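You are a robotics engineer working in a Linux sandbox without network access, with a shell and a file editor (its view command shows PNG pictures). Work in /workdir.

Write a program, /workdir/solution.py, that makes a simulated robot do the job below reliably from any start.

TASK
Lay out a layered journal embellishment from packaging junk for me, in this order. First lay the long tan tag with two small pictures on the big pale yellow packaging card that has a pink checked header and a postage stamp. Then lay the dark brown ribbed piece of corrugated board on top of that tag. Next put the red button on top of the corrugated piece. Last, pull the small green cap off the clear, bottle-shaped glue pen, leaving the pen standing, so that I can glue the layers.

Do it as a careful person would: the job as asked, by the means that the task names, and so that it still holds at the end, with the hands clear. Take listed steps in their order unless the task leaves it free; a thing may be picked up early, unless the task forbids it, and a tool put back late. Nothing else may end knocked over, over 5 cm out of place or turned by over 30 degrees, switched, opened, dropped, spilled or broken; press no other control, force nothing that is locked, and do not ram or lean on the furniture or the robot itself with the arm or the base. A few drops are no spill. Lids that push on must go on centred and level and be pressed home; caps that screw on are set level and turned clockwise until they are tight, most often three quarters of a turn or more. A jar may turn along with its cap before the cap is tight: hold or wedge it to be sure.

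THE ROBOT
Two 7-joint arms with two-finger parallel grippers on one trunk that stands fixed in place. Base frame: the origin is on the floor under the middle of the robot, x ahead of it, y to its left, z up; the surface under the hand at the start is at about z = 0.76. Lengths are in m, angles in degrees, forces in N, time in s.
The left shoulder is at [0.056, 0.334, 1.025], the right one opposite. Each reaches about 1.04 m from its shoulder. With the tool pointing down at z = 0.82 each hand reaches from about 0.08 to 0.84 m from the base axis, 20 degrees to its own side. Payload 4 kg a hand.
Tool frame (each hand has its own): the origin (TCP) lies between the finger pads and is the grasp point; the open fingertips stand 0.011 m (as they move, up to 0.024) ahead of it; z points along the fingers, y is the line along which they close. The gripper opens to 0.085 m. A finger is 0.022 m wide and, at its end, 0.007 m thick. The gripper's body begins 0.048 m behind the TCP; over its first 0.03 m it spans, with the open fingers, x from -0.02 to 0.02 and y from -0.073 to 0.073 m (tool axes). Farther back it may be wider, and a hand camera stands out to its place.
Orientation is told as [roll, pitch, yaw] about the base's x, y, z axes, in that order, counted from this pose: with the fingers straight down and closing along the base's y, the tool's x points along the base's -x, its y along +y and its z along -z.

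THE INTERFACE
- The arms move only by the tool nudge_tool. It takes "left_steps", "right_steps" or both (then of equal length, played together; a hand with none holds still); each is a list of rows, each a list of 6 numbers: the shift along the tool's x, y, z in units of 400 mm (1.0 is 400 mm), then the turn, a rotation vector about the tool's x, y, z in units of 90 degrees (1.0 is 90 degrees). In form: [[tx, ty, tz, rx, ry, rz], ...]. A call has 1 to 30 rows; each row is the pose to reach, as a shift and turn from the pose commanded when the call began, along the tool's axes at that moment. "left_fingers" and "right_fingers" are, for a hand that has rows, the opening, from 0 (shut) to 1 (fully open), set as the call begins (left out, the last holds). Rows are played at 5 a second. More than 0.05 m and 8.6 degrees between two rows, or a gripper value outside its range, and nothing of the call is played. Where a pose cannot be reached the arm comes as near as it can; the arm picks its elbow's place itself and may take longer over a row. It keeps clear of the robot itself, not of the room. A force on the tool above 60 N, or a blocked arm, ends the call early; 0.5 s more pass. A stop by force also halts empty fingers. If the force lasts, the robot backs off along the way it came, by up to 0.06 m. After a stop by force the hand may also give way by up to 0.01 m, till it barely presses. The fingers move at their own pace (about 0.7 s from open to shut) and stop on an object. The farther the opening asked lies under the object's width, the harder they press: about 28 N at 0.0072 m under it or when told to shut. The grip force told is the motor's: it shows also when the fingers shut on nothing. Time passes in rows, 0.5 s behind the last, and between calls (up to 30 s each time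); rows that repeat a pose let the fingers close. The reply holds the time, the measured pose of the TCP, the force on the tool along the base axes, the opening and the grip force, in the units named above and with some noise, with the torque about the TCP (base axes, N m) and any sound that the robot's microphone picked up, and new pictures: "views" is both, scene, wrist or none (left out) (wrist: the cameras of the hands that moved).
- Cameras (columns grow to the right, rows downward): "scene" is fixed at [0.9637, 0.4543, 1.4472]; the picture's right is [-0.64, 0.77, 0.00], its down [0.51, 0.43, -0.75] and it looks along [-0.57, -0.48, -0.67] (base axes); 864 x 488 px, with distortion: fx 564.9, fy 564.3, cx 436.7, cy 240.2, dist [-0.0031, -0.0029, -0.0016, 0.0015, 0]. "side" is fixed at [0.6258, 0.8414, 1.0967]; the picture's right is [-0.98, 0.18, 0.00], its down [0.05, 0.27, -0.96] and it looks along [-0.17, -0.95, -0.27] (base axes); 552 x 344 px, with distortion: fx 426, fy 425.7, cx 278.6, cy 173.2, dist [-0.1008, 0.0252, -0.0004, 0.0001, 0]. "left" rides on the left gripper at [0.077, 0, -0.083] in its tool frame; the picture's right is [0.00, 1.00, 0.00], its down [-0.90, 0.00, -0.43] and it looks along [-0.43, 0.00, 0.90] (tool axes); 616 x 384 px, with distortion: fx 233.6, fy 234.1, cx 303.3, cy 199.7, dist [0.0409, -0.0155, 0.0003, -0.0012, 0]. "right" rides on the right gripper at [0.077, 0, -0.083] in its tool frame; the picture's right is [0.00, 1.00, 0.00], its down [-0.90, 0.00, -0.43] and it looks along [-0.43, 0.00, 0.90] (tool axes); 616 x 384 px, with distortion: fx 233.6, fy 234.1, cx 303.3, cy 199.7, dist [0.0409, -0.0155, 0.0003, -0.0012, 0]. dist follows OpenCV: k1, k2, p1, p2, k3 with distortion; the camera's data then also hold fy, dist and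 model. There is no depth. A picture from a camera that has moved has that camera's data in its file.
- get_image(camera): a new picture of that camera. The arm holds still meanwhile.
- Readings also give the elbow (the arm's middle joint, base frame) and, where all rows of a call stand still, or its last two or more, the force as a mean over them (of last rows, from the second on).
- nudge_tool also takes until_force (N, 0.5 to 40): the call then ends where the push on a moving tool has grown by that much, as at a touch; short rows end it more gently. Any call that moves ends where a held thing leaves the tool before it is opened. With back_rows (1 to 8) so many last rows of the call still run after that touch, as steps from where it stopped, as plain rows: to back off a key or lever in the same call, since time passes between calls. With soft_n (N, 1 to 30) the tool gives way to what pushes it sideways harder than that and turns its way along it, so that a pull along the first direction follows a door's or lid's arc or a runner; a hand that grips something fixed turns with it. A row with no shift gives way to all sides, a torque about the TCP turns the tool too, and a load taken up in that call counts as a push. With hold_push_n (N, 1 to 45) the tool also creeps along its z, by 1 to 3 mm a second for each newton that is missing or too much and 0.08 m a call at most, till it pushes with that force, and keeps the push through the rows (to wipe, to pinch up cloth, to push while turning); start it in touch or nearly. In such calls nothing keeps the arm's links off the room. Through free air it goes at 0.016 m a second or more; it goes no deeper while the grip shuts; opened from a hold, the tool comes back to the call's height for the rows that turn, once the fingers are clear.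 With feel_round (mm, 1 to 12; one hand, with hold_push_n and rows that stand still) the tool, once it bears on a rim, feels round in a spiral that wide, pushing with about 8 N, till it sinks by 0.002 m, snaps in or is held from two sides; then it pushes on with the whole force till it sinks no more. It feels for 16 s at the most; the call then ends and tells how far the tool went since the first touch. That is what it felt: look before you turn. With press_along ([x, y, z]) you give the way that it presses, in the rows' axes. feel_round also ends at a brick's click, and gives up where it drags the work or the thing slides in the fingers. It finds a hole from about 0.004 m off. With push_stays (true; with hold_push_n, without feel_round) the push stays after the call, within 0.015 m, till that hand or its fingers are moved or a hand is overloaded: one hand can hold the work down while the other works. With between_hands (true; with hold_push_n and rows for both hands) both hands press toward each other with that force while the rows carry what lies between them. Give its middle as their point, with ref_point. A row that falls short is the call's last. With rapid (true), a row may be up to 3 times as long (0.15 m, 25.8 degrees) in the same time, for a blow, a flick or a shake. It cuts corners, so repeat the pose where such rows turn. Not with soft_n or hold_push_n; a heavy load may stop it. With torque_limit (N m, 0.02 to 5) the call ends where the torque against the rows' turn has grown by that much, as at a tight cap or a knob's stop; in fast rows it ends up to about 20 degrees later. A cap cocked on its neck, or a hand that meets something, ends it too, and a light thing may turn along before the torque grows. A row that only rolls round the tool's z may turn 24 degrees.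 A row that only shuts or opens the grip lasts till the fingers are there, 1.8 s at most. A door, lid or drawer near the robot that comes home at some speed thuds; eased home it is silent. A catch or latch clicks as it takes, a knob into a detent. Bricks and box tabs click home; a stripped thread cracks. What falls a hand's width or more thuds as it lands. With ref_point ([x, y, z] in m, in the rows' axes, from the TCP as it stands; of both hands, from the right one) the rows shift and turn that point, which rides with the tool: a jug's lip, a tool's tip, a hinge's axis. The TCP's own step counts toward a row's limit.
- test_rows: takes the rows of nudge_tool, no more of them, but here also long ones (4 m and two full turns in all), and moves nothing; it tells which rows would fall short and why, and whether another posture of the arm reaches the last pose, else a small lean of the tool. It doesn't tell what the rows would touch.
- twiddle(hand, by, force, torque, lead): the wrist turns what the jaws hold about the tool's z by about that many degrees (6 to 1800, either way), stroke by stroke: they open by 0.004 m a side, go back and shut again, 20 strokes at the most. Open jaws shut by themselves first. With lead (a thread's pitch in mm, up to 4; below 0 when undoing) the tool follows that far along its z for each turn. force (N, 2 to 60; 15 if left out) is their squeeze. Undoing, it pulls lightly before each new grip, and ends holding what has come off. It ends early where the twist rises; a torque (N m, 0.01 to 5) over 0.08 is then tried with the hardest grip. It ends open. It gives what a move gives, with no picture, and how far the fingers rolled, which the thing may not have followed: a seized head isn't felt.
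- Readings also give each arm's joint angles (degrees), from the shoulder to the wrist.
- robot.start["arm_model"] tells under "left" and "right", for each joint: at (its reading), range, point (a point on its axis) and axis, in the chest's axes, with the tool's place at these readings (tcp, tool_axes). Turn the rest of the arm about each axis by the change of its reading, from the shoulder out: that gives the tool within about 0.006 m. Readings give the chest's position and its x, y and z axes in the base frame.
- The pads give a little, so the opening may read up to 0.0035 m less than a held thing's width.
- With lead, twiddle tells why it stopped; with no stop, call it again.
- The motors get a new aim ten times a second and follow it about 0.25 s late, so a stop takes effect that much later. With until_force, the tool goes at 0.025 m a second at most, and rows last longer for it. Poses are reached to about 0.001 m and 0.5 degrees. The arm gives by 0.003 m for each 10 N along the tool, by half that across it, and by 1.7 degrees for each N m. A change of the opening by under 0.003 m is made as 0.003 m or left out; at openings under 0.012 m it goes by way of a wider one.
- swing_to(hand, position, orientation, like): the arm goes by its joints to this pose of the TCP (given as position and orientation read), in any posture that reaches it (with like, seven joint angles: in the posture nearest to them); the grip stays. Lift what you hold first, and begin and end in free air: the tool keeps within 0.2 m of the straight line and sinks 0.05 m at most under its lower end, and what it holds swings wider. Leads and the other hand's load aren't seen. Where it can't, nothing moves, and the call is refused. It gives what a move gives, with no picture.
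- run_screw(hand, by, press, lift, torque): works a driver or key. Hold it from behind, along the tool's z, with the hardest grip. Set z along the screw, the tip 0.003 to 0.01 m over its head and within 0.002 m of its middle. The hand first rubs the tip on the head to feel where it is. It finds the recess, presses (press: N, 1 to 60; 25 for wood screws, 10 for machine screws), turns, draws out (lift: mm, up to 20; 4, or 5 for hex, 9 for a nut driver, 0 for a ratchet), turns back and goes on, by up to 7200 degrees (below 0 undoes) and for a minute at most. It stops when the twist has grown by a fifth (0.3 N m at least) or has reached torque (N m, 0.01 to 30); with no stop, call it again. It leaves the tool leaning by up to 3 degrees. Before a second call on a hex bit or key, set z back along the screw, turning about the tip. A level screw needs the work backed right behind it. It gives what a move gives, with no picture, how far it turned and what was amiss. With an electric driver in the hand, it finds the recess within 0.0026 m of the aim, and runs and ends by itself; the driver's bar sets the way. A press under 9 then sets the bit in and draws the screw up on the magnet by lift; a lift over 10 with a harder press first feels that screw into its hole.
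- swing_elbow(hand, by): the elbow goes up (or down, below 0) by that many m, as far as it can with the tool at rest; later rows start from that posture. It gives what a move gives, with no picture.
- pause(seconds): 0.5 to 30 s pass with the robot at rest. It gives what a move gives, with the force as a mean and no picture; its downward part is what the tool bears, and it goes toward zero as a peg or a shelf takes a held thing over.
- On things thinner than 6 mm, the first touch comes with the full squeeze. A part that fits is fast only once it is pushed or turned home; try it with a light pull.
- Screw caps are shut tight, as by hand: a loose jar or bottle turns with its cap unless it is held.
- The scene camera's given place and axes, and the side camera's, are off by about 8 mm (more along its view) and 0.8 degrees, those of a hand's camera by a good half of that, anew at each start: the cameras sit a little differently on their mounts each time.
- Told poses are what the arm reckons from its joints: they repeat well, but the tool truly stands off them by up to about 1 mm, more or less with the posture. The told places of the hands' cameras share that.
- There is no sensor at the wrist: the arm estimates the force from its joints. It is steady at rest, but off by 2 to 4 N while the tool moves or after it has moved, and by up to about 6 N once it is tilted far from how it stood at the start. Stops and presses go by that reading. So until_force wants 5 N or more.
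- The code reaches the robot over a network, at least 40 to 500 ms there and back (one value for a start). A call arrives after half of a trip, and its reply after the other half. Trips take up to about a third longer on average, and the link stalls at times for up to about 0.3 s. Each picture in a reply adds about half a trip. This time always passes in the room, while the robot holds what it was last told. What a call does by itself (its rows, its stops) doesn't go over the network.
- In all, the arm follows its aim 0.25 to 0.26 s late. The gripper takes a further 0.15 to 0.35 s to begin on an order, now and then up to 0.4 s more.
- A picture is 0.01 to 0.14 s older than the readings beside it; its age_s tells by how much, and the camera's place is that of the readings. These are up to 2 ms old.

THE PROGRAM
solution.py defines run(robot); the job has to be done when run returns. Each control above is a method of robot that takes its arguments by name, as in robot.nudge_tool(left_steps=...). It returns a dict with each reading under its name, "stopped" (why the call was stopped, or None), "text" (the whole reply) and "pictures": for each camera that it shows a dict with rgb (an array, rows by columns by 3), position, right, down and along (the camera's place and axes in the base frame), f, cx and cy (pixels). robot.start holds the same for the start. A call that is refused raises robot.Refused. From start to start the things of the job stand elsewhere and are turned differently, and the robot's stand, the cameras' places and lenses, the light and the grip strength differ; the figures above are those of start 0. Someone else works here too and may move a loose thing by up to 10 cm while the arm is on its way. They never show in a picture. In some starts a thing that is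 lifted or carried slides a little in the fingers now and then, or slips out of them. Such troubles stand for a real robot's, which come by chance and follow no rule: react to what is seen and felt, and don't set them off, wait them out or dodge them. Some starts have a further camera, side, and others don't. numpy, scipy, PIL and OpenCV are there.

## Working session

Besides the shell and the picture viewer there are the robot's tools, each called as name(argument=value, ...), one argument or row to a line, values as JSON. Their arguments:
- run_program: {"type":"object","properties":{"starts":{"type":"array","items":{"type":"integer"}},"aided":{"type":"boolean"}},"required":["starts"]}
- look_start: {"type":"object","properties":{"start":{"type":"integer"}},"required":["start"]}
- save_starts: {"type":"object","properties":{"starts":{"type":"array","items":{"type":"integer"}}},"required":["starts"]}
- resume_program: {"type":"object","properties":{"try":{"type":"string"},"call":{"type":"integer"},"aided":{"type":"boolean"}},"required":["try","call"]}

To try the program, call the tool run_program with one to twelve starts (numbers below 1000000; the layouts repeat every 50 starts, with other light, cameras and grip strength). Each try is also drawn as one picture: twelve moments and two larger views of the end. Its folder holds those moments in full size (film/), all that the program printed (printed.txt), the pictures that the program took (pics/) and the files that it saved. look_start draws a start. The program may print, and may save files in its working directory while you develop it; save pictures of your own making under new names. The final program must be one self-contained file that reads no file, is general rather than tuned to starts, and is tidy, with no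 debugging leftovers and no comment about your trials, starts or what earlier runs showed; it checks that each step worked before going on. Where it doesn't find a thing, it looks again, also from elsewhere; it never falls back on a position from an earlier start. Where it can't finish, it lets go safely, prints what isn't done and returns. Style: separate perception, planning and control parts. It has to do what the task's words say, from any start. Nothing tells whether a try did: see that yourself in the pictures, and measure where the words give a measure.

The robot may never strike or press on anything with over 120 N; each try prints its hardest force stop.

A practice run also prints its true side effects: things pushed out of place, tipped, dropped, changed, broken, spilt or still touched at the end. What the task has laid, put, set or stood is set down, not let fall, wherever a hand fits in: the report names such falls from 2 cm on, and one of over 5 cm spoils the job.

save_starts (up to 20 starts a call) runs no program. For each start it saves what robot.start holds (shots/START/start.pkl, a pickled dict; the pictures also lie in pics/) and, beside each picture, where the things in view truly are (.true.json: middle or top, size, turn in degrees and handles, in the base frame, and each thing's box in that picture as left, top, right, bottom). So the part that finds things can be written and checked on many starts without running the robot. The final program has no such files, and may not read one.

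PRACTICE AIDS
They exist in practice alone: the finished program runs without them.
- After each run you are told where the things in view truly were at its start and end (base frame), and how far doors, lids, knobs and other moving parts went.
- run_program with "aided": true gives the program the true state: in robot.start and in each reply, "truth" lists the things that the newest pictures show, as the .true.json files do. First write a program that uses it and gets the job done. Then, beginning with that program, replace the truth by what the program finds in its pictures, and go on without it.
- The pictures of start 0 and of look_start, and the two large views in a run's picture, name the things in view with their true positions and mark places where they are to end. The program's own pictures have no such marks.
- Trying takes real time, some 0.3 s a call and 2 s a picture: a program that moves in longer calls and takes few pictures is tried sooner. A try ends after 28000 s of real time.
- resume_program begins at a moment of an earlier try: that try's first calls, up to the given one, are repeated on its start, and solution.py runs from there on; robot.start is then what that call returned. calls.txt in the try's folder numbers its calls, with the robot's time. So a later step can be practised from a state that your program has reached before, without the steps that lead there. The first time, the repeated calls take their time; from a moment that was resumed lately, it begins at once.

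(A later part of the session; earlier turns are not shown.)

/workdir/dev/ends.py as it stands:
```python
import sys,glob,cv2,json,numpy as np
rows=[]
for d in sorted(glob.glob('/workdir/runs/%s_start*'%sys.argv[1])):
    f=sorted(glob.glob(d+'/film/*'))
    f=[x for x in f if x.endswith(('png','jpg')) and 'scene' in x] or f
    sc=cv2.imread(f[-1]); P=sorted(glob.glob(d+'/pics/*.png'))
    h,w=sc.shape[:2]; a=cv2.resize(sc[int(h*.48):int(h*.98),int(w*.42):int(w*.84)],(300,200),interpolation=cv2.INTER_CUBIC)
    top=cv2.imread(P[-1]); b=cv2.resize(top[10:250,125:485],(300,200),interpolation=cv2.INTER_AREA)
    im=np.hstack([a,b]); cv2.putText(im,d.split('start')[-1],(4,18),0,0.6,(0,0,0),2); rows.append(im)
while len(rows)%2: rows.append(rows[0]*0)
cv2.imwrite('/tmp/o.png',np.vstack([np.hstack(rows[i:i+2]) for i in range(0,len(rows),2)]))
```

run_program(
  starts=[40,41,42,43,44,45,46,47,48,49],
  aided=false,
)

```text
start 40: the program ran to its end; ended at 465 s after 237 calls; force stops 0; side effects: none; picture: runs/051_start40/film.png
truly, at the start (base frame, m): finished kraft tag middle [0.609, -0.303, 0.761], turned -103.0 degrees; cream hang card with a checked header middle [0.777, 0.145, 0.762], turned -85.0 degrees; piece of inked corrugated board middle [0.617, -0.058, 0.761], turned 87.0 degrees; red button middle [0.616, -0.106, 0.761], turned -82.0 degrees; glue pen middle [0.836, 0.032, 0.818], turned -116.0 degrees; blue button middle [0.565, 0.27, 0.761], turned -90.0 degrees; cap of the glue pen middle [0.835, 0.031, 0.871], turned -116.0 degrees; strip of white gauze middle [0.695, -0.28, 0.761], its own corners [[0.673, -0.21, 0.761], [0.681, -0.355, 0.76], [0.717, -0.353, 0.76], [0.707, -0.207, 0.762]], 96% lying open; blue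 side tab of the game carton middle [0.767, 0.269, 0.772], turned to -0.0 degrees (shut -5.0, open 150.0); short white slip of paper middle [0.65, -0.45, 0.76], its own corners [[0.641, -0.439, 0.76], [0.657, -0.461, 0.76], [0.662, -0.458, 0.76], [0.662, -0.458, 0.76]], 100% lying open; plain white card middle [0.803, 0.157, 0.76], turned -97.0 degrees; stapler arm middle [0.78, -0.028, 0.774], turned to -0.0 degrees (shut 0.0, open 7.0); barcode flap of the game carton middle [0.739, 0.352, 0.772], turned to -0.0 degrees (shut -5.0, open 150.0); staple magazine middle [0.777, -0.05, 0.774], turned to -0.0 degrees (shut 0.0, open 4.0); rose-gold stapler middle [0.779, -0.061, 0.774], turned 13.0 degrees; windmill postage stamp middle [0.853, 0.177, 0.763], turned -86.0 degrees
truly, at the end (base frame, m): finished kraft tag middle [0.768, 0.139, 0.763], turned 8.0 degrees; cream hang card with a checked header middle [0.777, 0.145, 0.762], turned -85.0 degrees; piece of inked corrugated board middle [0.761, 0.134, 0.764], turned 110.0 degrees; red button middle [0.764, 0.139, 0.767], turned -100.0 degrees; glue pen middle [0.836, 0.032, 0.818], turned -116.0 degrees; blue button middle [0.565, 0.27, 0.761], turned -90.0 degrees; short white slip of paper middle [0.65, -0.45, 0.76], its own corners [[0.641, -0.439, 0.76], [0.657, -0.461, 0.76], [0.662, -0.458, 0.76], [0.662, -0.458, 0.76]], 100% lying open; strip of white gauze middle [0.695, -0.28, 0.761], its own corners [[0.673, -0.21, 0.761], [0.681, -0.355, 0.76], [0.717, -0.353, 0.76], [0.707, -0.207, 0.762]], 96% lying open; barcode flap of the game carton middle [0.739, 0.352, 0.771], turned to -0.5 degrees (shut -5.0, open 150.0); long white offcut middle [0.774, 0.436, 0.76], turned -89.0 degrees; blank manila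 tag middle [0.76, 0.55, 0.76], turned -84.0 degrees
truly, parts that move: blue side tab of the game carton turns from -5 (shut) to 150 (open) degrees: -0 at the start, -0.2 to -0 on the way, -0.2 at the end; stapler arm turns from 0 (shut) to 7 (open) degrees: -0 at the start, -0 to -0 on the way, -0 at the end; barcode flap of the game carton turns from -5 (shut) to 150 (open) degrees: -0 at the start, -0.5 to -0 on the way, -0.5 at the end; staple magazine turns from 0 (shut) to 4 (open) degrees: -0 at the start, -0 to -0 on the way, -0 at the end; punch lever turns from 0 (shut) to 22 (open) degrees: -0 at the start, -0 to -0 on the way, -0 at the end; narrow dust flap of the white box turns from 155 (shut) to 0 (open) degrees: -0 at the start, -0 to -0 on the way, -0 at the end
Done: looking over the table.
Done: laying the tag on the card.
Trouble: the fingers did not get hold of the corrugated piece.
Done: laying the corrugated piece on the tag.
Done: putting the red button on the piece.
Done: pulling the cap off the glue pen.
Done: setting the cap down.
Done: checking the layers and clearing the hands.

start 41: the program ran to its end; ended at 457 s after 206 calls; force stops 0; side effects: none; picture: runs/051_start41/film.png
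truly, at the start (base frame, m): finished kraft tag middle [0.545, -0.122, 0.761], turned -151.0 degrees; cream hang card with a checked header middle [0.777, 0.095, 0.762], turned -85.0 degrees; piece of inked corrugated board middle [0.519, 0.119, 0.761], turned -154.0 degrees; red button middle [0.615, 0.133, 0.761], turned 79.0 degrees; glue pen middle [0.836, -0.018, 0.818], turned -116.0 degrees; blue button middle [0.565, 0.22, 0.761], turned -90.0 degrees; strip of white gauze middle [0.695, -0.33, 0.761], its own corners [[0.673, -0.26, 0.761], [0.681, -0.405, 0.76], [0.717, -0.403, 0.76], [0.707, -0.257, 0.762]], 96% lying open; barcode flap of the game carton middle [0.739, 0.302, 0.772], turned to -0.0 degrees (shut -5.0, open 150.0); rose-gold stapler middle [0.779, -0.111, 0.774], turned 13.0 degrees; staple magazine middle [0.777, -0.1, 0.774], turned to -0.0 degrees (shut 0.0, open 4.0); stapler arm middle [0.78, -0.078, 0.774], turned to -0.0 degrees (shut 0.0, open 7.0); blue side tab of the game carton middle [0.767, 0.219, 0.772], turned to -0.0 degrees (shut -5.0, open 150.0); strip of peeled liner middle [0.8, -0.23, 0.76], turned -90.0 degrees; cap of the glue pen middle [0.835, -0.019, 0.871], turned -116.0 degrees; brown kraft card middle [0.81, -0.089, 0.76], turned -56.0 degrees; long white offcut middle [0.774, 0.386, 0.76], turned -89.0 degrees
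truly, at the end (base frame, m): finished kraft tag middle [0.764, 0.1, 0.763], turned -173.0 degrees; cream hang card with a checked header middle [0.778, 0.096, 0.762], turned -85.0 degrees; piece of inked corrugated board middle [0.769, 0.107, 0.764], turned -71.0 degrees; red button middle [0.768, 0.102, 0.767], turned 108.0 degrees; glue pen middle [0.836, -0.019, 0.818], turned -116.0 degrees; short white slip of paper middle [0.65, -0.5, 0.76], its own corners [[0.641, -0.489, 0.76], [0.657, -0.511, 0.76], [0.662, -0.508, 0.76], [0.662, -0.508, 0.76]], 100% lying open; blue button middle [0.565, 0.22, 0.761], turned -90.0 degrees; strip of white gauze middle [0.695, -0.33, 0.761], its own corners [[0.673, -0.26, 0.761], [0.681, -0.405, 0.76], [0.717, -0.403, 0.76], [0.707, -0.257, 0.762]], 96% lying open; barcode flap of the game carton middle [0.739, 0.302, 0.771], turned to -0.7 degrees (shut -5.0, open 150.0); blank manila tag middle [0.76, 0.5, 0.76], turned -84.0 degrees; long white offcut middle [0.774, 0.386, 0.76], turned -89.0 degrees
truly, parts that move: barcode flap of the game carton turns from -5 (shut) to 150 (open) degrees: -0 at the start, -0.7 to -0 on the way, -0.7 at the end; staple magazine turns from 0 (shut) to 4 (open) degrees: -0 at the start, -0 to -0 on the way, -0 at the end; stapler arm turns from 0 (shut) to 7 (open) degrees: -0 at the start, -0 to -0 on the way, -0 at the end; blue side tab of the game carton turns from -5 (shut) to 150 (open) degrees: -0 at the start, -0.3 to -0 on the way, -0.3 at the end; punch lever turns from 0 (shut) to 22 (open) degrees: -0 at the start, -0 to -0 on the way, -0 at the end; narrow dust flap of the white box turns from 155 (shut) to 0 (open) degrees: -0 at the start, -0 to -0 on the way, -0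 at the end
Done: looking over the table.
Done: laying the tag on the card.
Trouble: the left hand fell short: stopped in row 11 (left hand): the held thing left the tool; the commanded pose is now the measured one.
Trouble: the fingers did not get hold of the corrugated piece.
Done: laying the corrugated piece on the tag.
Done: putting the red button on the piece.
Done: pulling the cap off the glue pen.
Done: setting the cap down.
Done: checking the layers and clearing the hands.

start 42: the program ran to its end; ended at 345 s after 166 calls; force stops 0; side effects: none; picture: runs/051_start42/film.png
truly, at the start (base frame, m): finished kraft tag middle [0.519, -0.15, 0.761], turned -153.0 degrees; cream hang card with a checked header middle [0.777, 0.195, 0.762], turned -85.0 degrees; piece of inked corrugated board middle [0.5, 0.104, 0.761], turned -145.0 degrees; red button middle [0.494, 0.21, 0.761], turned 7.0 degrees; glue pen middle [0.836, 0.082, 0.818], turned -116.0 degrees; strip of white gauze middle [0.695, -0.23, 0.761], its own corners [[0.673, -0.16, 0.761], [0.681, -0.305, 0.76], [0.717, -0.303, 0.76], [0.707, -0.157, 0.762]], 96% lying open; blue button middle [0.565, 0.32, 0.761], turned -90.0 degrees; rose-gold stapler middle [0.779, -0.011, 0.774], turned 13.0 degrees; strip of peeled liner middle [0.8, -0.13, 0.76], turned -90.0 degrees; short white slip of paper middle [0.65, -0.4, 0.76], its own corners [[0.641, -0.389, 0.76], [0.657, -0.411, 0.76], [0.662, -0.408, 0.76], [0.662, -0.408, 0.76]], 100% lying open; staple magazine middle [0.777, 0.0, 0.774], turned to -0.0 degrees (shut 0.0, open 4.0); stapler arm middle [0.78, 0.022, 0.774], turned to -0.0 degrees (shut 0.0, open 7.0); cap of the glue pen middle [0.835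, 0.081, 0.871], turned -116.0 degrees; brown kraft card middle [0.81, 0.011, 0.76], turned -56.0 degrees; punch lever middle [0.855, -0.32, 0.81], turned to -0.0 degrees (shut 0.0, open 22.0); one-hole punch middle [0.84, -0.32, 0.78], turned -90.0 degrees
truly, at the end (base frame, m): finished kraft tag middle [0.783, 0.197, 0.764], turned 7.0 degrees; cream hang card with a checked header middle [0.778, 0.195, 0.762], turned -85.0 degrees; piece of inked corrugated board middle [0.78, 0.211, 0.764], turned -72.0 degrees; red button middle [0.778, 0.204, 0.767], turned 29.0 degrees; glue pen middle [0.836, 0.082, 0.818], turned -116.0 degrees; blue button middle [0.565, 0.32, 0.761], turned -90.0 degrees; short white slip of paper middle [0.65, -0.4, 0.76], its own corners [[0.641, -0.389, 0.76], [0.657, -0.411, 0.76], [0.662, -0.408, 0.76], [0.662, -0.408, 0.76]], 100% lying open; barcode flap of the game carton middle [0.739, 0.402, 0.771], turned to -0.6 degrees (shut -5.0, open 150.0); strip of white gauze middle [0.695, -0.23, 0.761], its own corners [[0.673, -0.16, 0.761], [0.681, -0.305, 0.76], [0.717, -0.303, 0.76], [0.707, -0.157, 0.762]], 96% lying open; long white offcut middle [0.774, 0.486, 0.76], turned -89.0 degrees; blue side tab of the game carton middle [0.767, 0.319, 0.771], turned to -0.3 degrees (shut -5.0, open 150.0)
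truly, parts that move: staple magazine turns from 0 (shut) to 4 (open) degrees: -0 at the start, -0 to -0 on the way, -0 at the end; stapler arm turns from 0 (shut) to 7 (open) degrees: -0 at the start, -0 to -0 on the way, -0 at the end; punch lever turns from 0 (shut) to 22 (open) degrees: -0 at the start, -0 to -0 on the way, -0 at the end; barcode flap of the game carton turns from -5 (shut) to 150 (open) degrees: -0 at the start, -0.6 to -0 on the way, -0.6 at the end; blue side tab of the game carton turns from -5 (shut) to 150 (open) degrees: -0 at the start, -0.3 to -0 on the way, -0.3 at the end; narrow dust flap of the white box turns from 155 (shut) to 0 (open) degrees: -0 at the start, -0 to -0 on the way, -0 at the end
Done: looking over the table.
Done: laying the tag on the card.
Trouble: the corrugated piece slipped out.
Done: laying the corrugated piece on the tag.
Done: putting the red button on the piece.
Done: pulling the cap off the glue pen.
Done: setting the cap down.
Done: checking the layers and clearing the hands.

start 43: the program ran to its end; ended at 337 s after 166 calls; force stops 0; side effects: none; picture: runs/051_start43/film.png
truly, at the start (base frame, m): finished kraft tag middle [0.535, -0.218, 0.761], turned 77.0 degrees; cream hang card with a checked header middle [0.727, 0.145, 0.762], turned -85.0 degrees; piece of inked corrugated board middle [0.523, 0.335, 0.761], turned -85.0 degrees; red button middle [0.559, 0.099, 0.761], turned -68.0 degrees; glue pen middle [0.786, 0.032, 0.818], turned -116.0 degrees; blue button middle [0.515, 0.27, 0.761], turned -90.0 degrees; blue side tab of the game carton middle [0.717, 0.269, 0.772], turned to -0.0 degrees (shut -5.0, open 150.0); barcode flap of the game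 carton middle [0.689, 0.352, 0.772], turned to -0.0 degrees (shut -5.0, open 150.0); strip of white gauze middle [0.645, -0.28, 0.761], its own corners [[0.623, -0.21, 0.761], [0.631, -0.355, 0.76], [0.667, -0.353, 0.76], [0.657, -0.206, 0.762]], 96% lying open; cap of the glue pen middle [0.785, 0.031, 0.871], turned -116.0 degrees; plain white card middle [0.753, 0.157, 0.76], turned -97.0 degrees; rose-gold stapler middle [0.729, -0.061, 0.774], turned 13.0 degrees; staple magazine middle [0.727, -0.05, 0.774], turned to -0.0 degrees (shut 0.0, open 4.0); long white offcut middle [0.724, 0.436, 0.76], turned -89.0 degrees; stapler arm middle [0.73, -0.028, 0.774], turned to -0.0 degrees (shut 0.0, open 7.0); windmill postage stamp middle [0.803, 0.177, 0.763], turned -86.0 degrees
truly, at the end (base frame, m): finished kraft tag middle [0.71, 0.146, 0.762], turned -174.0 degrees; cream hang card with a checked header middle [0.727, 0.145, 0.762], turned -85.0 degrees; piece of inked corrugated board middle [0.714, 0.152, 0.764], turned -71.0 degrees; red button middle [0.713, 0.146, 0.767], turned -37.0 degrees; glue pen middle [0.787, 0.032, 0.818], turned -116.0 degrees; short white slip of paper middle [0.6, -0.45, 0.76], its own corners [[0.591, -0.439, 0.76], [0.607, -0.461, 0.76], [0.612, -0.458, 0.76], [0.612, -0.458, 0.76]], 100% lying open; blue button middle [0.515, 0.27, 0.761], turned -90.0 degrees; strip of white gauze middle [0.645, -0.28, 0.761], its own corners [[0.623, -0.21, 0.761], [0.631, -0.355, 0.76], [0.667, -0.353, 0.76], [0.657, -0.206, 0.762]], 96% lying open; barcode flap of the game carton middle [0.689, 0.352, 0.771], turned to -0.6 degrees (shut -5.0, open 150.0); long white offcut middle [0.724, 0.436, 0.76], turned -89.0 degrees;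 blank manila tag middle [0.71, 0.55, 0.76], turned -84.0 degrees; blue side tab of the game carton middle [0.717, 0.269, 0.771], turned to -0.3 degrees (shut -5.0, open 150.0)
truly, parts that move: blue side tab of the game carton turns from -5 (shut) to 150 (open) degrees: -0 at the start, -0.3 to -0 on the way, -0.3 at the end; barcode flap of the game carton turns from -5 (shut) to 150 (open) degrees: -0 at the start, -0.6 to -0 on the way, -0.6 at the end; staple magazine turns from 0 (shut) to 4 (open) degrees: -0 at the start, -0 to -0 on the way, -0 at the end; stapler arm turns from 0 (shut) to 7 (open) degrees: -0 at the start, -0 to -0 on the way, -0 at the end; punch lever turns from 0 (shut) to 22 (open) degrees: -0 at the start, -0 to -0 on the way, -0 at the end; narrow dust flap of the white box turns from 155 (shut) to 0 (open) degrees: -0 at the start, -0 to -0 on the way, -0 at the end
Done: looking over the table.
Done: laying the tag on the card.
Done: laying the corrugated piece on the tag.
Done: putting the red button on the piece.
Done: pulling the cap off the glue pen.
Done: setting the cap down.
Done: checking the layers and clearing the hands.

start 44: the program ran to its end; ended at 359 s after 163 calls; force stops 0; side effects: none; picture: runs/051_start44/film.png
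truly, at the start (base frame, m): finished kraft tag middle [0.45, -0.271, 0.761], turned -58.0 degrees; cream hang card with a checked header middle [0.777, 0.095, 0.762], turned -85.0 degrees; piece of inked corrugated board middle [0.51, 0.029, 0.761], turned 94.0 degrees; red button middle [0.458, 0.109, 0.761], turned 86.0 degrees; glue pen middle [0.836, -0.018, 0.818], turned -116.0 degrees; blue button middle [0.565, 0.22, 0.761], turned -90.0 degrees; strip of white gauze middle [0.695, -0.33, 0.761], its own corners [[0.673, -0.26, 0.761], [0.681, -0.405, 0.76], [0.717, -0.403, 0.76], [0.707, -0.257, 0.762]], 96% lying open; barcode flap of the game carton middle [0.739, 0.302, 0.772], turned to -0.0 degrees (shut -5.0, open 150.0); rose-gold stapler middle [0.779, -0.111, 0.774], turned 13.0 degrees; blue side tab of the game carton middle [0.767, 0.219, 0.772], turned to -0.0 degrees (shut -5.0, open 150.0); staple magazine middle [0.777, -0.1, 0.774], turned to -0.0 degrees (shut 0.0, open 4.0); strip of peeled liner middle [0.8, -0.23, 0.76], turned -90.0 degrees; stapler arm middle [0.78, -0.078, 0.774], turned to -0.0 degrees (shut 0.0, open 7.0); short white slip of paper middle [0.65, -0.5, 0.76], its own corners [[0.641, -0.489, 0.76], [0.657, -0.511, 0.76], [0.662, -0.508, 0.76], [0.662, -0.508, 0.76]], 100% lying open; cap of the glue pen middle [0.835, -0.019, 0.871], turned -116.0 degrees; brown kraft card middle [0.81, -0.089, 0.76], turned -56.0 degrees
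truly, at the end (base frame, m): finished kraft tag middle [0.768, 0.087, 0.763], turned 7.0 degrees; cream hang card with a checked header middle [0.778, 0.096, 0.762], turned -85.0 degrees; piece of inked corrugated board middle [0.76, 0.083, 0.764], turned 111.0 degrees; red button middle [0.76, 0.089, 0.767], turned 123.0 degrees; glue pen middle [0.836, -0.019, 0.818], turned -116.0 degrees; short white slip of paper middle [0.65, -0.5, 0.76], its own corners [[0.641, -0.489, 0.76], [0.657, -0.511, 0.76], [0.662, -0.508, 0.76], [0.662, -0.508, 0.76]], 100% lying open; blue button middle [0.565, 0.22, 0.761], turned -90.0 degrees; strip of white gauze middle [0.695, -0.33, 0.761], its own corners [[0.673, -0.26, 0.761], [0.681, -0.405, 0.76], [0.717, -0.403, 0.76], [0.707, -0.257, 0.762]], 96% lying open; barcode flap of the game carton middle [0.739, 0.302, 0.771], turned to -0.6 degrees (shut -5.0, open 150.0); blank manila tag middle [0.76, 0.5, 0.76], turned -84.0 degrees; long white offcut middle [0.774, 0.386, 0.76], turned -89.0 degrees
truly, parts that move: barcode flap of the game carton turns from -5 (shut) to 150 (open) degrees: -0 at the start, -0.6 to -0 on the way, -0.6 at the end; blue side tab of the game carton turns from -5 (shut) to 150 (open) degrees: -0 at the start, -0.3 to -0 on the way, -0.3 at the end; staple magazine turns from 0 (shut) to 4 (open) degrees: -0 at the start, -0 to -0 on the way, -0 at the end; stapler arm turns from 0 (shut) to 7 (open) degrees: -0 at the start, -0 to -0 on the way, -0 at the end; punch lever turns from 0 (shut) to 22 (open) degrees: -0 at the start, -0 to -0 on the way, -0 at the end; narrow dust flap of the white box turns from 155 (shut) to 0 (open) degrees: -0 at the start, -0 to -0 on the way, -0 at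 the end
Done: looking over the table.
Done: laying the tag on the card.
Trouble: the left hand was stopped: stopped in row 2 (left hand): the held thing left the tool; the commanded pose is now the measured one.
Done: laying the corrugated piece on the tag.
Done: putting the red button on the piece.
Done: pulling the cap off the glue pen.
Done: setting the cap down.
Done: checking the layers and clearing the hands.

start 45: the program ran to its end; ended at 418 s after 179 calls; force stops 0; side effects: none; picture: runs/051_start45/film.png
truly, at the start (base frame, m): finished kraft tag middle [0.459, -0.295, 0.761], turned 143.0 degrees; cream hang card with a checked header middle [0.677, 0.095, 0.762], turned -85.0 degrees; piece of inked corrugated board middle [0.448, 0.322, 0.761], turned 14.0 degrees; red button middle [0.455, 0.007, 0.761], turned -50.0 degrees; glue pen middle [0.736, -0.018, 0.818], turned -116.0 degrees; blue button middle [0.465, 0.22, 0.761], turned -90.0 degrees; barcode flap of the game carton middle [0.639, 0.302, 0.772], turned to -0.0 degrees (shut -5.0, open 150.0); blue side tab of the game carton middle [0.667, 0.219, 0.772], turned to -0.0 degrees (shut -5.0, open 150.0); plain white card middle [0.703, 0.107, 0.76], turned -97.0 degrees; cap of the glue pen middle [0.735, -0.019, 0.871], turned -116.0 degrees; rose-gold stapler middle [0.679, -0.111, 0.774], turned 13.0 degrees; staple magazine middle [0.677, -0.1, 0.774], turned to -0.0 degrees (shut 0.0, open 4.0); long white offcut middle [0.674, 0.386, 0.76], turned -89.0 degrees; stapler arm middle [0.68, -0.078, 0.774], turned to -0.0 degrees (shut 0.0, open 7.0); strip of white gauze middle [0.595, -0.33, 0.761], its own corners [[0.573, -0.26, 0.761],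 [0.581, -0.405, 0.76], [0.617, -0.403, 0.76], [0.607, -0.256, 0.762]], 96% lying open; windmill postage stamp middle [0.753, 0.127, 0.763], turned -86.0 degrees
truly, at the end (base frame, m): finished kraft tag middle [0.659, 0.096, 0.762], turned -173.0 degrees; cream hang card with a checked header middle [0.677, 0.095, 0.762], turned -85.0 degrees; piece of inked corrugated board middle [0.661, 0.088, 0.764], turned 107.0 degrees; red button middle [0.661, 0.092, 0.767], turned -10.0 degrees; glue pen middle [0.736, -0.019, 0.818], turned -116.0 degrees; short white slip of paper middle [0.55, -0.5, 0.76], its own corners [[0.541, -0.489, 0.76], [0.557, -0.511, 0.76], [0.562, -0.508, 0.76], [0.562, -0.508, 0.76]], 100% lying open; strip of white gauze middle [0.595, -0.33, 0.761], its own corners [[0.573, -0.26, 0.761], [0.581, -0.405, 0.76], [0.617, -0.403, 0.76], [0.607, -0.256, 0.762]], 96% lying open; blue button middle [0.465, 0.22, 0.761], turned -90.0 degrees; blank manila tag middle [0.66, 0.5, 0.76], turned -84.0 degrees; barcode flap of the game carton middle [0.639, 0.302, 0.771], turned to -0.6 degrees (shut -5.0, open 150.0); long white offcut middle [0.674, 0.386, 0.76], turned -89.0 degrees; punch lever middle [0.755, -0.42, 0.81], turned to -0.0 degrees (shut 0.0, open 22.0); one-hole punch middle [0.74, -0.42, 0.78], turned -90.0 degrees; blue side tab of the game carton middle [0.667, 0.219, 0.771], turned to -0.3 degrees (shut -5.0, open 150.0); strip of peeled liner middle [0.7, -0.23, 0.76], turned -90.0 degrees
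truly, parts that move: barcode flap of the game carton turns from -5 (shut) to 150 (open) degrees: -0 at the start, -0.6 to -0 on the way, -0.6 at the end; blue side tab of the game carton turns from -5 (shut) to 150 (open) degrees: -0 at the start, -0.3 to -0 on the way, -0.3 at the end; staple magazine turns from 0 (shut) to 4 (open) degrees: -0 at the start, -0 to -0 on the way, -0 at the end; stapler arm turns from 0 (shut) to 7 (open) degrees: -0 at the start, -0 to -0 on the way, -0 at the end; punch lever turns from 0 (shut) to 22 (open) degrees: -0 at the start, -0 to -0 on the way, -0 at the end; narrow dust flap of the white box turns from 155 (shut) to 0 (open) degrees: -0 at the start, -0 to -0 on the way, -0 at the end
Done: looking over the table.
Done: laying the tag on the card.
Done: laying the corrugated piece on the tag.
Done: putting the red button on the piece.
Done: pulling the cap off the glue pen.
Done: setting the cap down.
Done: checking the layers and clearing the hands.

start 46: the program ran to its end; ended at 662 s after 326 calls; force stops 0; side effects: none; picture: runs/051_start46/film.png
truly, at the start (base frame, m): finished kraft tag middle [0.572, 0.072, 0.761], turned 100.0 degrees; cream hang card with a checked header middle [0.777, 0.145, 0.762], turned -85.0 degrees; piece of inked corrugated board middle [0.487, 0.051, 0.761], turned 4.0 degrees; red button middle [0.572, -0.206, 0.761], turned -169.0 degrees; glue pen middle [0.836, 0.032, 0.818], turned -116.0 degrees; blue button middle [0.565, 0.27, 0.761], turned -90.0 degrees; blue side tab of the game carton middle [0.767, 0.269, 0.772], turned to -0.0 degrees (shut -5.0, open 150.0); barcode flap of the game carton middle [0.739, 0.352, 0.772], turned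 to -0.0 degrees (shut -5.0, open 150.0); cap of the glue pen middle [0.835, 0.031, 0.871], turned -116.0 degrees; plain white card middle [0.803, 0.157, 0.76], turned -97.0 degrees; strip of white gauze middle [0.695, -0.28, 0.761], its own corners [[0.673, -0.21, 0.761], [0.681, -0.355, 0.76], [0.717, -0.353, 0.76], [0.707, -0.207, 0.762]], 96% lying open
truly, at the end (base frame, m): finished kraft tag middle [0.757, 0.155, 0.763], turned -173.0 degrees; cream hang card with a checked header middle [0.777, 0.145, 0.762], turned -84.0 degrees; piece of inked corrugated board middle [0.758, 0.147, 0.764], turned 109.0 degrees; red button middle [0.759, 0.152, 0.767], turned 171.0 degrees; glue pen middle [0.837, 0.032, 0.818], turned -116.0 degrees; blue button middle [0.565, 0.27, 0.761], turned -90.0 degrees; short white slip of paper middle [0.65, -0.45, 0.76], its own corners [[0.641, -0.439, 0.76], [0.657, -0.461, 0.76], [0.662, -0.458, 0.76], [0.662, -0.458, 0.76]], 100% lying open; barcode flap of the game carton middle [0.739, 0.352, 0.771], turned to -0.6 degrees (shut -5.0, open 150.0); long white offcut middle [0.774, 0.436, 0.76], turned -89.0 degrees; blank manila tag middle [0.76, 0.55, 0.76], turned -84.0 degrees
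truly, parts that move: blue side tab of the game carton turns from -5 (shut) to 150 (open) degrees: -0 at the start, -0.3 to -0 on the way, -0.3 at the end; barcode flap of the game carton turns from -5 (shut) to 150 (open) degrees: -0 at the start, -0.6 to -0 on the way, -0.6 at the end; punch lever turns from 0 (shut) to 22 (open) degrees: -0 at the start, -0 to -0 on the way, -0 at the end; staple magazine turns from 0 (shut) to 4 (open) degrees: -0 at the start, -0 to -0 on the way, -0 at the end; stapler arm turns from 0 (shut) to 7 (open) degrees: -0 at the start, -0 to -0 on the way, -0 at the end; narrow dust flap of the white box turns from 155 (shut) to 0 (open) degrees: -0 at the start, -0 to -0 on the way, -0 at the end
Done: looking over the table.
Done: laying the tag on the card.
Done: laying the corrugated piece on the tag.
Done: putting the red button on the piece.
Done: pulling the cap off the glue pen.
Trouble: the cap slipped out.
Done: setting the cap down.
Done: checking the layers and clearing the hands.

start 47: the program ran to its end; ended at 348 s after 170 calls; force stops 0; side effects: none; picture: runs/051_start47/film.png
truly, at the start (base frame, m): finished kraft tag middle [0.437, -0.256, 0.761], turned 151.0 degrees; cream hang card with a checked header middle [0.727, 0.195, 0.762], turned -85.0 degrees; piece of inked corrugated board middle [0.4, 0.141, 0.761], turned -150.0 degrees; red button middle [0.54, -0.01, 0.761], turned 14.0 degrees; glue pen middle [0.786, 0.082, 0.818], turned -116.0 degrees; strip of white gauze middle [0.645, -0.23, 0.761], its own corners [[0.623, -0.16, 0.761], [0.631, -0.305, 0.76], [0.667, -0.303, 0.76], [0.657, -0.156, 0.762]], 96% lying open; blue button middle [0.515, 0.32,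 0.761], turned -90.0 degrees; short white slip of paper middle [0.6, -0.4, 0.76], its own corners [[0.591, -0.389, 0.76], [0.607, -0.411, 0.76], [0.612, -0.408, 0.76], [0.612, -0.408, 0.76]], 100% lying open; strip of peeled liner middle [0.75, -0.13, 0.76], turned -90.0 degrees; rose-gold stapler middle [0.729, -0.011, 0.774], turned 13.0 degrees; punch lever middle [0.805, -0.32, 0.81], turned to -0.0 degrees (shut 0.0, open 22.0); staple magazine middle [0.727, 0.0, 0.774], turned to -0.0 degrees (shut 0.0, open 4.0); one-hole punch middle [0.79, -0.32, 0.78], turned -90.0 degrees; stapler arm middle [0.73, 0.022, 0.774], turned to -0.0 degrees (shut 0.0, open 7.0); cap of the glue pen middle [0.785, 0.081, 0.871], turned -116.0 degrees; blue side tab of the game carton middle [0.717, 0.319, 0.772], turned to -0.0 degrees (shut -5.0, open 150.0)
truly, at the end (base frame, m): finished kraft tag middle [0.71, 0.197, 0.762], turned -173.0 degrees; cream hang card with a checked header middle [0.727, 0.195, 0.762], turned -85.0 degrees; piece of inked corrugated board middle [0.717, 0.2, 0.764], turned -70.0 degrees; red button middle [0.715, 0.193, 0.767], turned 56.0 degrees; glue pen middle [0.786, 0.081, 0.818], turned -116.0 degrees; blue button middle [0.515, 0.32, 0.761], turned -90.0 degrees; short white slip of paper middle [0.6, -0.4, 0.76], its own corners [[0.591, -0.389, 0.76], [0.607, -0.411, 0.76], [0.612, -0.408, 0.76], [0.612, -0.408, 0.76]], 100% lying open; barcode flap of the game carton middle [0.689, 0.402, 0.771], turned to -0.6 degrees (shut -5.0, open 150.0); strip of white gauze middle [0.645, -0.23, 0.761], its own corners [[0.623, -0.16, 0.761], [0.631, -0.305, 0.76], [0.667, -0.303, 0.76], [0.657, -0.156, 0.762]], 96% lying open; long white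 offcut middle [0.724, 0.486, 0.76], turned -89.0 degrees; blue side tab of the game carton middle [0.717, 0.319, 0.771], turned to -0.2 degrees (shut -5.0, open 150.0); blank manila tag middle [0.71, 0.6, 0.76], turned -84.0 degrees
truly, parts that move: punch lever turns from 0 (shut) to 22 (open) degrees: -0 at the start, -0 to -0 on the way, -0 at the end; staple magazine turns from 0 (shut) to 4 (open) degrees: -0 at the start, -0 to -0 on the way, -0 at the end; stapler arm turns from 0 (shut) to 7 (open) degrees: -0 at the start, -0 to -0 on the way, -0 at the end; blue side tab of the game carton turns from -5 (shut) to 150 (open) degrees: -0 at the start, -0.2 to -0 on the way, -0.2 at the end; barcode flap of the game carton turns from -5 (shut) to 150 (open) degrees: -0 at the start, -0.6 to -0 on the way, -0.6 at the end; narrow dust flap of the white box turns from 155 (shut) to 0 (open) degrees: -0 at the start, -0 to -0 on the way, -0 at the end
Done: looking over the table.
Done: laying the tag on the card.
Done: laying the corrugated piece on the tag.
Done: putting the red button on the piece.
Done: pulling the cap off the glue pen.
Done: setting the cap down.
Done: checking the layers and clearing the hands.

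start 48: the program ran to its end; ended at 377 s after 177 calls; force stops 0; side effects: none; picture: runs/051_start48/film.png
truly, at the start (base frame, m): finished kraft tag middle [0.549, -0.264, 0.761], turned -75.0 degrees; cream hang card with a checked header middle [0.727, 0.195, 0.762], turned -85.0 degrees; piece of inked corrugated board middle [0.399, 0.204, 0.761], turned 135.0 degrees; red button middle [0.482, 0.105, 0.761], turned -175.0 degrees; glue pen middle [0.786, 0.082, 0.818], turned -116.0 degrees; blue button middle [0.515, 0.32, 0.761], turned -90.0 degrees; strip of white gauze middle [0.645, -0.23, 0.761], its own corners [[0.623, -0.16, 0.761], [0.631, -0.305, 0.76], [0.667, -0.302, 0.76], [0.657, -0.156, 0.762]], 96% lying open; short white slip of paper middle [0.6, -0.4, 0.76], its own corners [[0.591, -0.389, 0.76], [0.608, -0.411, 0.76], [0.612, -0.408, 0.76], [0.612, -0.408, 0.76]], 100% lying open; barcode flap of the game carton middle [0.689, 0.402, 0.772], turned to -0.0 degrees (shut -5.0, open 150.0); blue side tab of the game carton middle [0.716, 0.319, 0.772], turned to -0.0 degrees (shut -5.0, open 150.0)
truly, at the end (base frame, m): finished kraft tag middle [0.716, 0.193, 0.763], turned 7.0 degrees; cream hang card with a checked header middle [0.727, 0.196, 0.762], turned -85.0 degrees; piece of inked corrugated board middle [0.708, 0.189, 0.764], turned 110.0 degrees; red button middle [0.71, 0.196, 0.767], turned -138.0 degrees; glue pen middle [0.786, 0.082, 0.818], turned -116.0 degrees; blue button middle [0.515, 0.32, 0.761], turned -90.0 degrees; short white slip of paper middle [0.6, -0.4, 0.76], its own corners [[0.591, -0.389, 0.76], [0.608, -0.411, 0.76], [0.612, -0.408, 0.76], [0.612,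 -0.408, 0.76]], 100% lying open; barcode flap of the game carton middle [0.689, 0.402, 0.771], turned to -0.6 degrees (shut -5.0, open 150.0); strip of white gauze middle [0.645, -0.23, 0.761], its own corners [[0.623, -0.16, 0.761], [0.631, -0.305, 0.76], [0.667, -0.302, 0.76], [0.657, -0.156, 0.762]], 96% lying open; long white offcut middle [0.724, 0.486, 0.76], turned -89.0 degrees; blue side tab of the game carton middle [0.716, 0.319, 0.771], turned to -0.3 degrees (shut -5.0, open 150.0); blank manila tag middle [0.71, 0.6, 0.76], turned -84.0 degrees
truly, parts that move: barcode flap of the game carton turns from -5 (shut) to 150 (open) degrees: -0 at the start, -0.6 to -0 on the way, -0.6 at the end; blue side tab of the game carton turns from -5 (shut) to 150 (open) degrees: -0 at the start, -0.3 to -0 on the way, -0.3 at the end; punch lever turns from 0 (shut) to 22 (open) degrees: -0 at the start, -0 to -0 on the way, -0 at the end; staple magazine turns from 0 (shut) to 4 (open) degrees: -0 at the start, -0 to -0 on the way, -0 at the end; stapler arm turns from 0 (shut) to 7 (open) degrees: -0 at the start, -0 to -0 on the way, -0 at the end; narrow dust flap of the white box turns from 155 (shut) to 0 (open) degrees: -0 at the start, -0 to -0 on the way, -0 at the end
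Done: looking over the table.
Done: laying the tag on the card.
Done: laying the corrugated piece on the tag.
Done: putting the red button on the piece.
Done: pulling the cap off the glue pen.
Done: setting the cap down.
Done: checking the layers and clearing the hands.

start 49: the program ran to its end; ended at 360 s after 180 calls; force stops 0; side effects: none; picture: runs/051_start49/film.png
truly, at the start (base frame, m): finished kraft tag middle [0.539, 0.113, 0.761], turned 162.0 degrees; cream hang card with a checked header middle [0.777, 0.145, 0.762], turned -85.0 degrees; piece of inked corrugated board middle [0.544, 0.22, 0.761], turned 94.0 degrees; red button middle [0.615, -0.018, 0.761], turned -13.0 degrees; glue pen middle [0.836, 0.032, 0.818], turned -116.0 degrees; blue button middle [0.565, 0.27, 0.761], turned -90.0 degrees; barcode flap of the game carton middle [0.739, 0.352, 0.772], turned to -0.0 degrees (shut -5.0, open 150.0); strip of white gauze middle [0.695, -0.28, 0.761], its own corners [[0.673, -0.21, 0.761], [0.681, -0.355, 0.76], [0.717, -0.353, 0.76], [0.707, -0.207, 0.762]], 96% lying open; blue side tab of the game carton middle [0.767, 0.269, 0.772], turned to -0.0 degrees (shut -5.0, open 150.0)
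truly, at the end (base frame, m): finished kraft tag middle [0.761, 0.145, 0.762], turned -172.0 degrees; cream hang card with a checked header middle [0.777, 0.145, 0.762], turned -85.0 degrees; piece of inked corrugated board middle [0.763, 0.138, 0.764], turned 109.0 degrees; red button middle [0.765, 0.142, 0.767], turned 25.0 degrees; glue pen middle [0.836, 0.032, 0.818], turned -116.0 degrees; blue button middle [0.565, 0.27, 0.761], turned -90.0 degrees; short white slip of paper middle [0.65, -0.45, 0.76], its own corners [[0.641, -0.439, 0.76], [0.657, -0.461, 0.76], [0.662, -0.458, 0.76], [0.662, -0.458, 0.76]], 100% lying open; barcode flap of the game carton middle [0.739, 0.352, 0.771], turned to -0.6 degrees (shut -5.0, open 150.0); long white offcut middle [0.774, 0.436, 0.76], turned -89.0 degrees; blank manila tag middle [0.76, 0.55, 0.76], turned -84.0 degrees
truly, parts that move: barcode flap of the game carton turns from -5 (shut) to 150 (open) degrees: -0 at the start, -0.6 to -0 on the way, -0.6 at the end; blue side tab of the game carton turns from -5 (shut) to 150 (open) degrees: -0 at the start, -0.2 to -0 on the way, -0.2 at the end; punch lever turns from 0 (shut) to 22 (open) degrees: -0 at the start, -0 to -0 on the way, -0 at the end; staple magazine turns from 0 (shut) to 4 (open) degrees: -0 at the start, -0 to -0 on the way, -0 at the end; stapler arm turns from 0 (shut) to 7 (open) degrees: -0 at the start, -0 to -0 on the way, -0 at the end; narrow dust flap of the white box turns from 155 (shut) to 0 (open) degrees: -0 at the start, -0 to -0 on the way, -0 at the end
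Done: looking over the table.
Done: laying the tag on the card.
Done: laying the corrugated piece on the tag.
Done: putting the red button on the piece.
Done: pulling the cap off the glue pen.
Done: setting the cap down.
Done: checking the layers and clearing the hands.
```

```bash
cd /workdir; python3 dev/ends.py 051; ls runs/051_start46; cat runs/051_start46/printed.txt; wc -l runs/051_start46/calls.txt
```

```text
calls.txt
film
film.png
pics
printed.txt
solution.py
Done: looking over the table.
Done: laying the tag on the card.
Done: laying the corrugated piece on the tag.
Done: putting the red button on the piece.
Done: pulling the cap off the glue pen.
Trouble: the cap slipped out.
Done: setting the cap down.
Done: checking the layers and clearing the hands.
326 runs/051_start46/calls.txt
```

View /tmp/o.png

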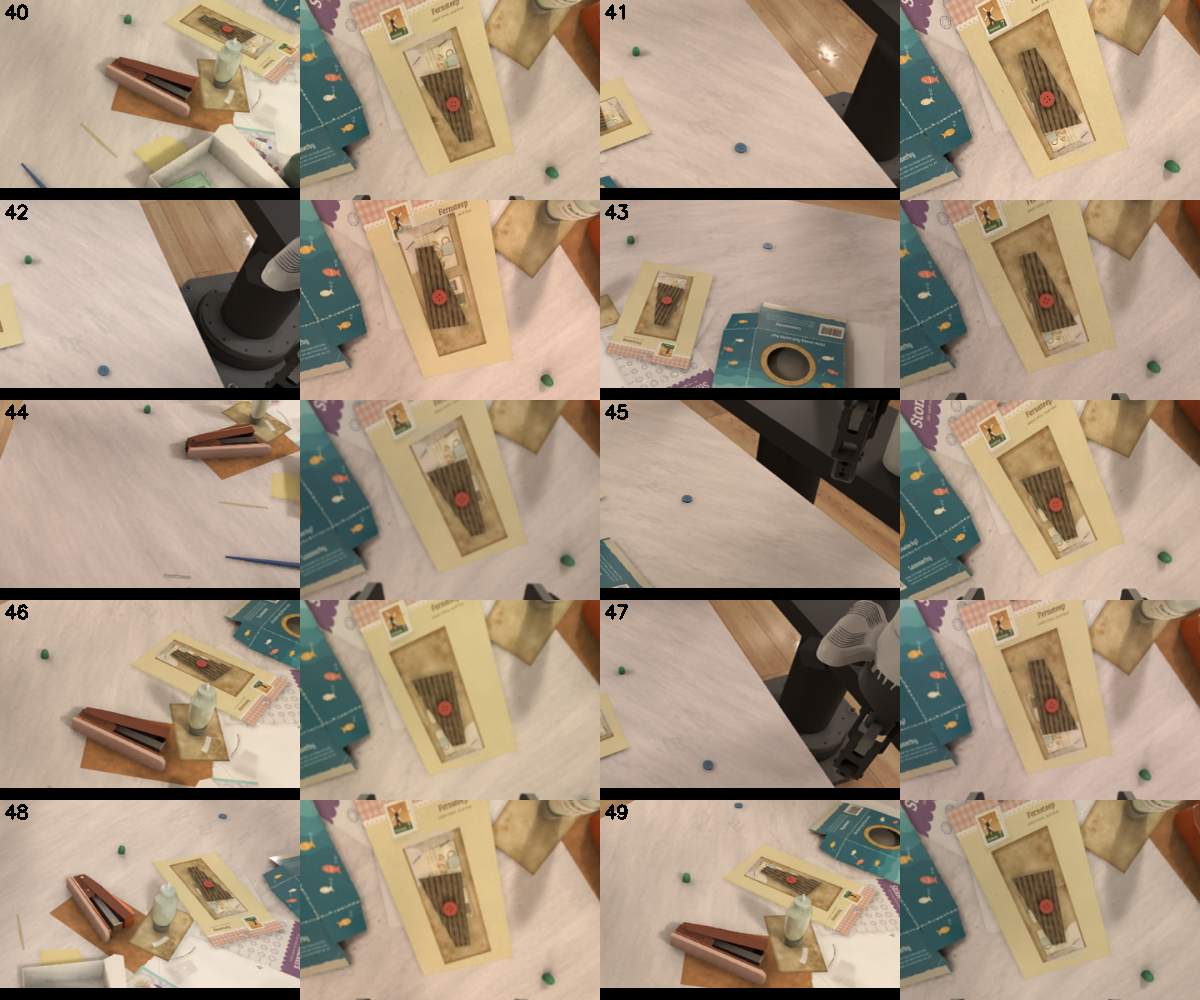

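View /workdir/runs/051_start46/film.png

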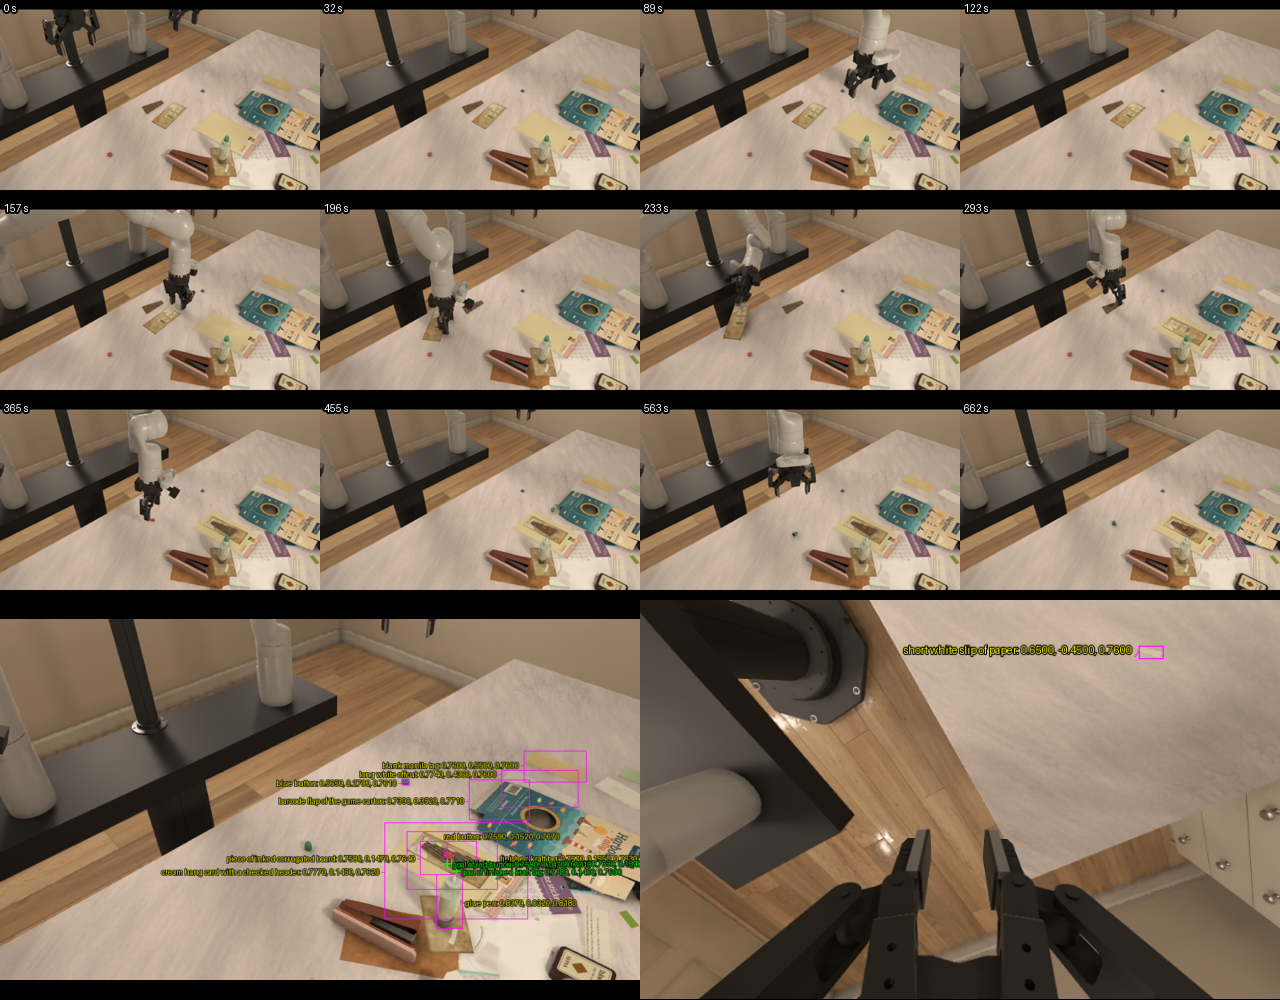

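```bash
cd /workdir; sed -n 165,326p runs/051_start46/calls.txt | cut -c1-230
```

```text
165 358.4 s swing_to
166 361.7 s nudge_tool
167 361.8 s get_image
168 365.0 s nudge_tool
169 365.1 s get_image
170 367.0 s nudge_tool
171 368.6 s nudge_tool
172 370.7 s nudge_tool
173 371.5 s nudge_tool
174 373.1 s nudge_tool
175 374.4 s nudge_tool
176 376.2 s nudge_tool
177 378.2 s nudge_tool
178 379.0 s nudge_tool
179 380.4 s nudge_tool
180 381.8 s nudge_tool
181 383.2 s nudge_tool
182 386.1 s nudge_tool
183 386.2 s get_image
184 387.8 s nudge_tool
185 387.8 s get_image
186 394.0 s nudge_tool
187 394.1 s get_image
188 396.0 s nudge_tool
189 396.1 s get_image
190 400.4 s swing_to
191 404.8 s nudge_tool
192 406.5 s nudge_tool
193 411.0 s nudge_tool
194 411.1 s get_image
195 411.3 s get_image
196 413.6 s nudge_tool
197 414.8 s nudge_tool
198 414.9 s get_image
199 415.1 s get_image
200 416.8 s nudge_tool
201 416.9 s get_image
202 417.0 s get_image
203 419.2 s nudge_tool
204 420.6 s nudge_tool
205 421.4 s nudge_tool
206 426.1 s nudge_tool
207 427.0 s nudge_tool
208 428.4 s nudge_tool
209 430.5 s nudge_tool
210 430.6 s get_image
211 433.1 s nudge_tool
212 436.2 s nudge_tool
213 440.6 s swing_to
214 442.2 s nudge_tool
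215 443.8 s nudge_tool
216 445.0 s nudge_tool
217 445.1 s get_image
218 447.5 s nudge_tool
219 450.1 s nudge_tool
220 455.4 s swing_to
221 459.8 s nudge_tool
222 459.9 s get_image
223 463.4 s nudge_tool
224 463.5 s get_image
225 467.4 s nudge_tool
226 467.5 s get_image
227 470.3 s nudge_tool
228 470.4 s get_image
229 473.5 s nudge_tool
230 473.6 s get_image
231 476.5 s nudge_tool
232 476.5 s get_image
233 479.6 s nudge_tool
234 479.6 s get_image
235 482.9 s nudge_tool
236 483.0 s get_image
237 484.6 s nudge_tool
238 484.7 s get_image
239 488.0 s nudge_tool
240 488.1 s get_image
241 489.7 s nudge_tool
242 491.3 s nudge_tool
243 493.6 s nudge_tool
244 494.4 s nudge_tool
245 495.9 s nudge_tool
246 497.3 s nudge_tool
247 500.5 s nudge_tool
248 501.5 s nudge_tool
249 502.9 s nudge_tool
250 504.3 s nudge_tool
251 505.7 s nudge_tool
252 509.2 s nudge_tool
253 509.3 s get_image
254 510.9 s nudge_tool
255 510.9 s get_image
256 512.7 s nudge_tool
257 522.0 s swing_to
258 526.2 s nudge_tool
259 526.2 s get_image
260 528.0 s nudge_tool
261 529.6 s nudge_tool
262 531.8 s nudge_tool
263 532.6 s nudge_tool
264 534.2 s nudge_tool
265 535.5 s nudge_tool
266 540.1 s nudge_tool
267 542.1 s nudge_tool
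268 543.3 s nudge_tool
269 544.9 s nudge_tool
270 546.3 s nudge_tool
271 547.6 s nudge_tool
272 549.6 s nudge_tool
273 559.8 s swing_to
274 563.4 s nudge_tool
275 563.5 s get_image
276 565.0 s nudge_tool
277 565.1 s get_image
278 567.5 s nudge_tool
279 572.3 s swing_to
280 577.1 s nudge_tool
281 577.2 s get_image
282 579.1 s nudge_tool
283 580.7 s nudge_tool
284 582.9 s nudge_tool
285 583.7 s nudge_tool
286 585.1 s nudge_tool
287 586.5 s nudge_tool
288 588.4 s nudge_tool
289 590.1 s nudge_tool
290 591.7 s nudge_tool
291 593.1 s nudge_tool
292 594.5 s nudge_tool
293 596.3 s nudge_tool
294 599.5 s swing_to
295 603.0 s nudge_tool
296 603.1 s get_image
297 604.7 s nudge_tool
298 604.7 s get_image
299 606.3 s nudge_tool
300 611.0 s swing_to
301 615.9 s nudge_tool
302 616.0 s get_image
303 617.8 s nudge_tool
304 619.4 s nudge_tool
305 621.5 s nudge_tool
306 622.2 s nudge_tool
307 623.8 s nudge_tool
308 625.2 s nudge_tool
309 628.9 s nudge_tool
310 630.1 s nudge_tool
311 632.2 s nudge_tool
312 633.8 s nudge_tool
313 636.8 s nudge_tool
314 638.4 s nudge_tool
315 642.9 s swing_to
316 647.0 s nudge_tool
317 647.1 s get_image
318 648.6 s nudge_tool
319 648.7 s get_image
320 652.2 s nudge_tool
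321 652.2 s get_image
322 652.8 s get_image
323 653.4 s get_image
324 653.7 s get_image
325 656.7 s nudge_tool
326 661.6 s swing_to
```

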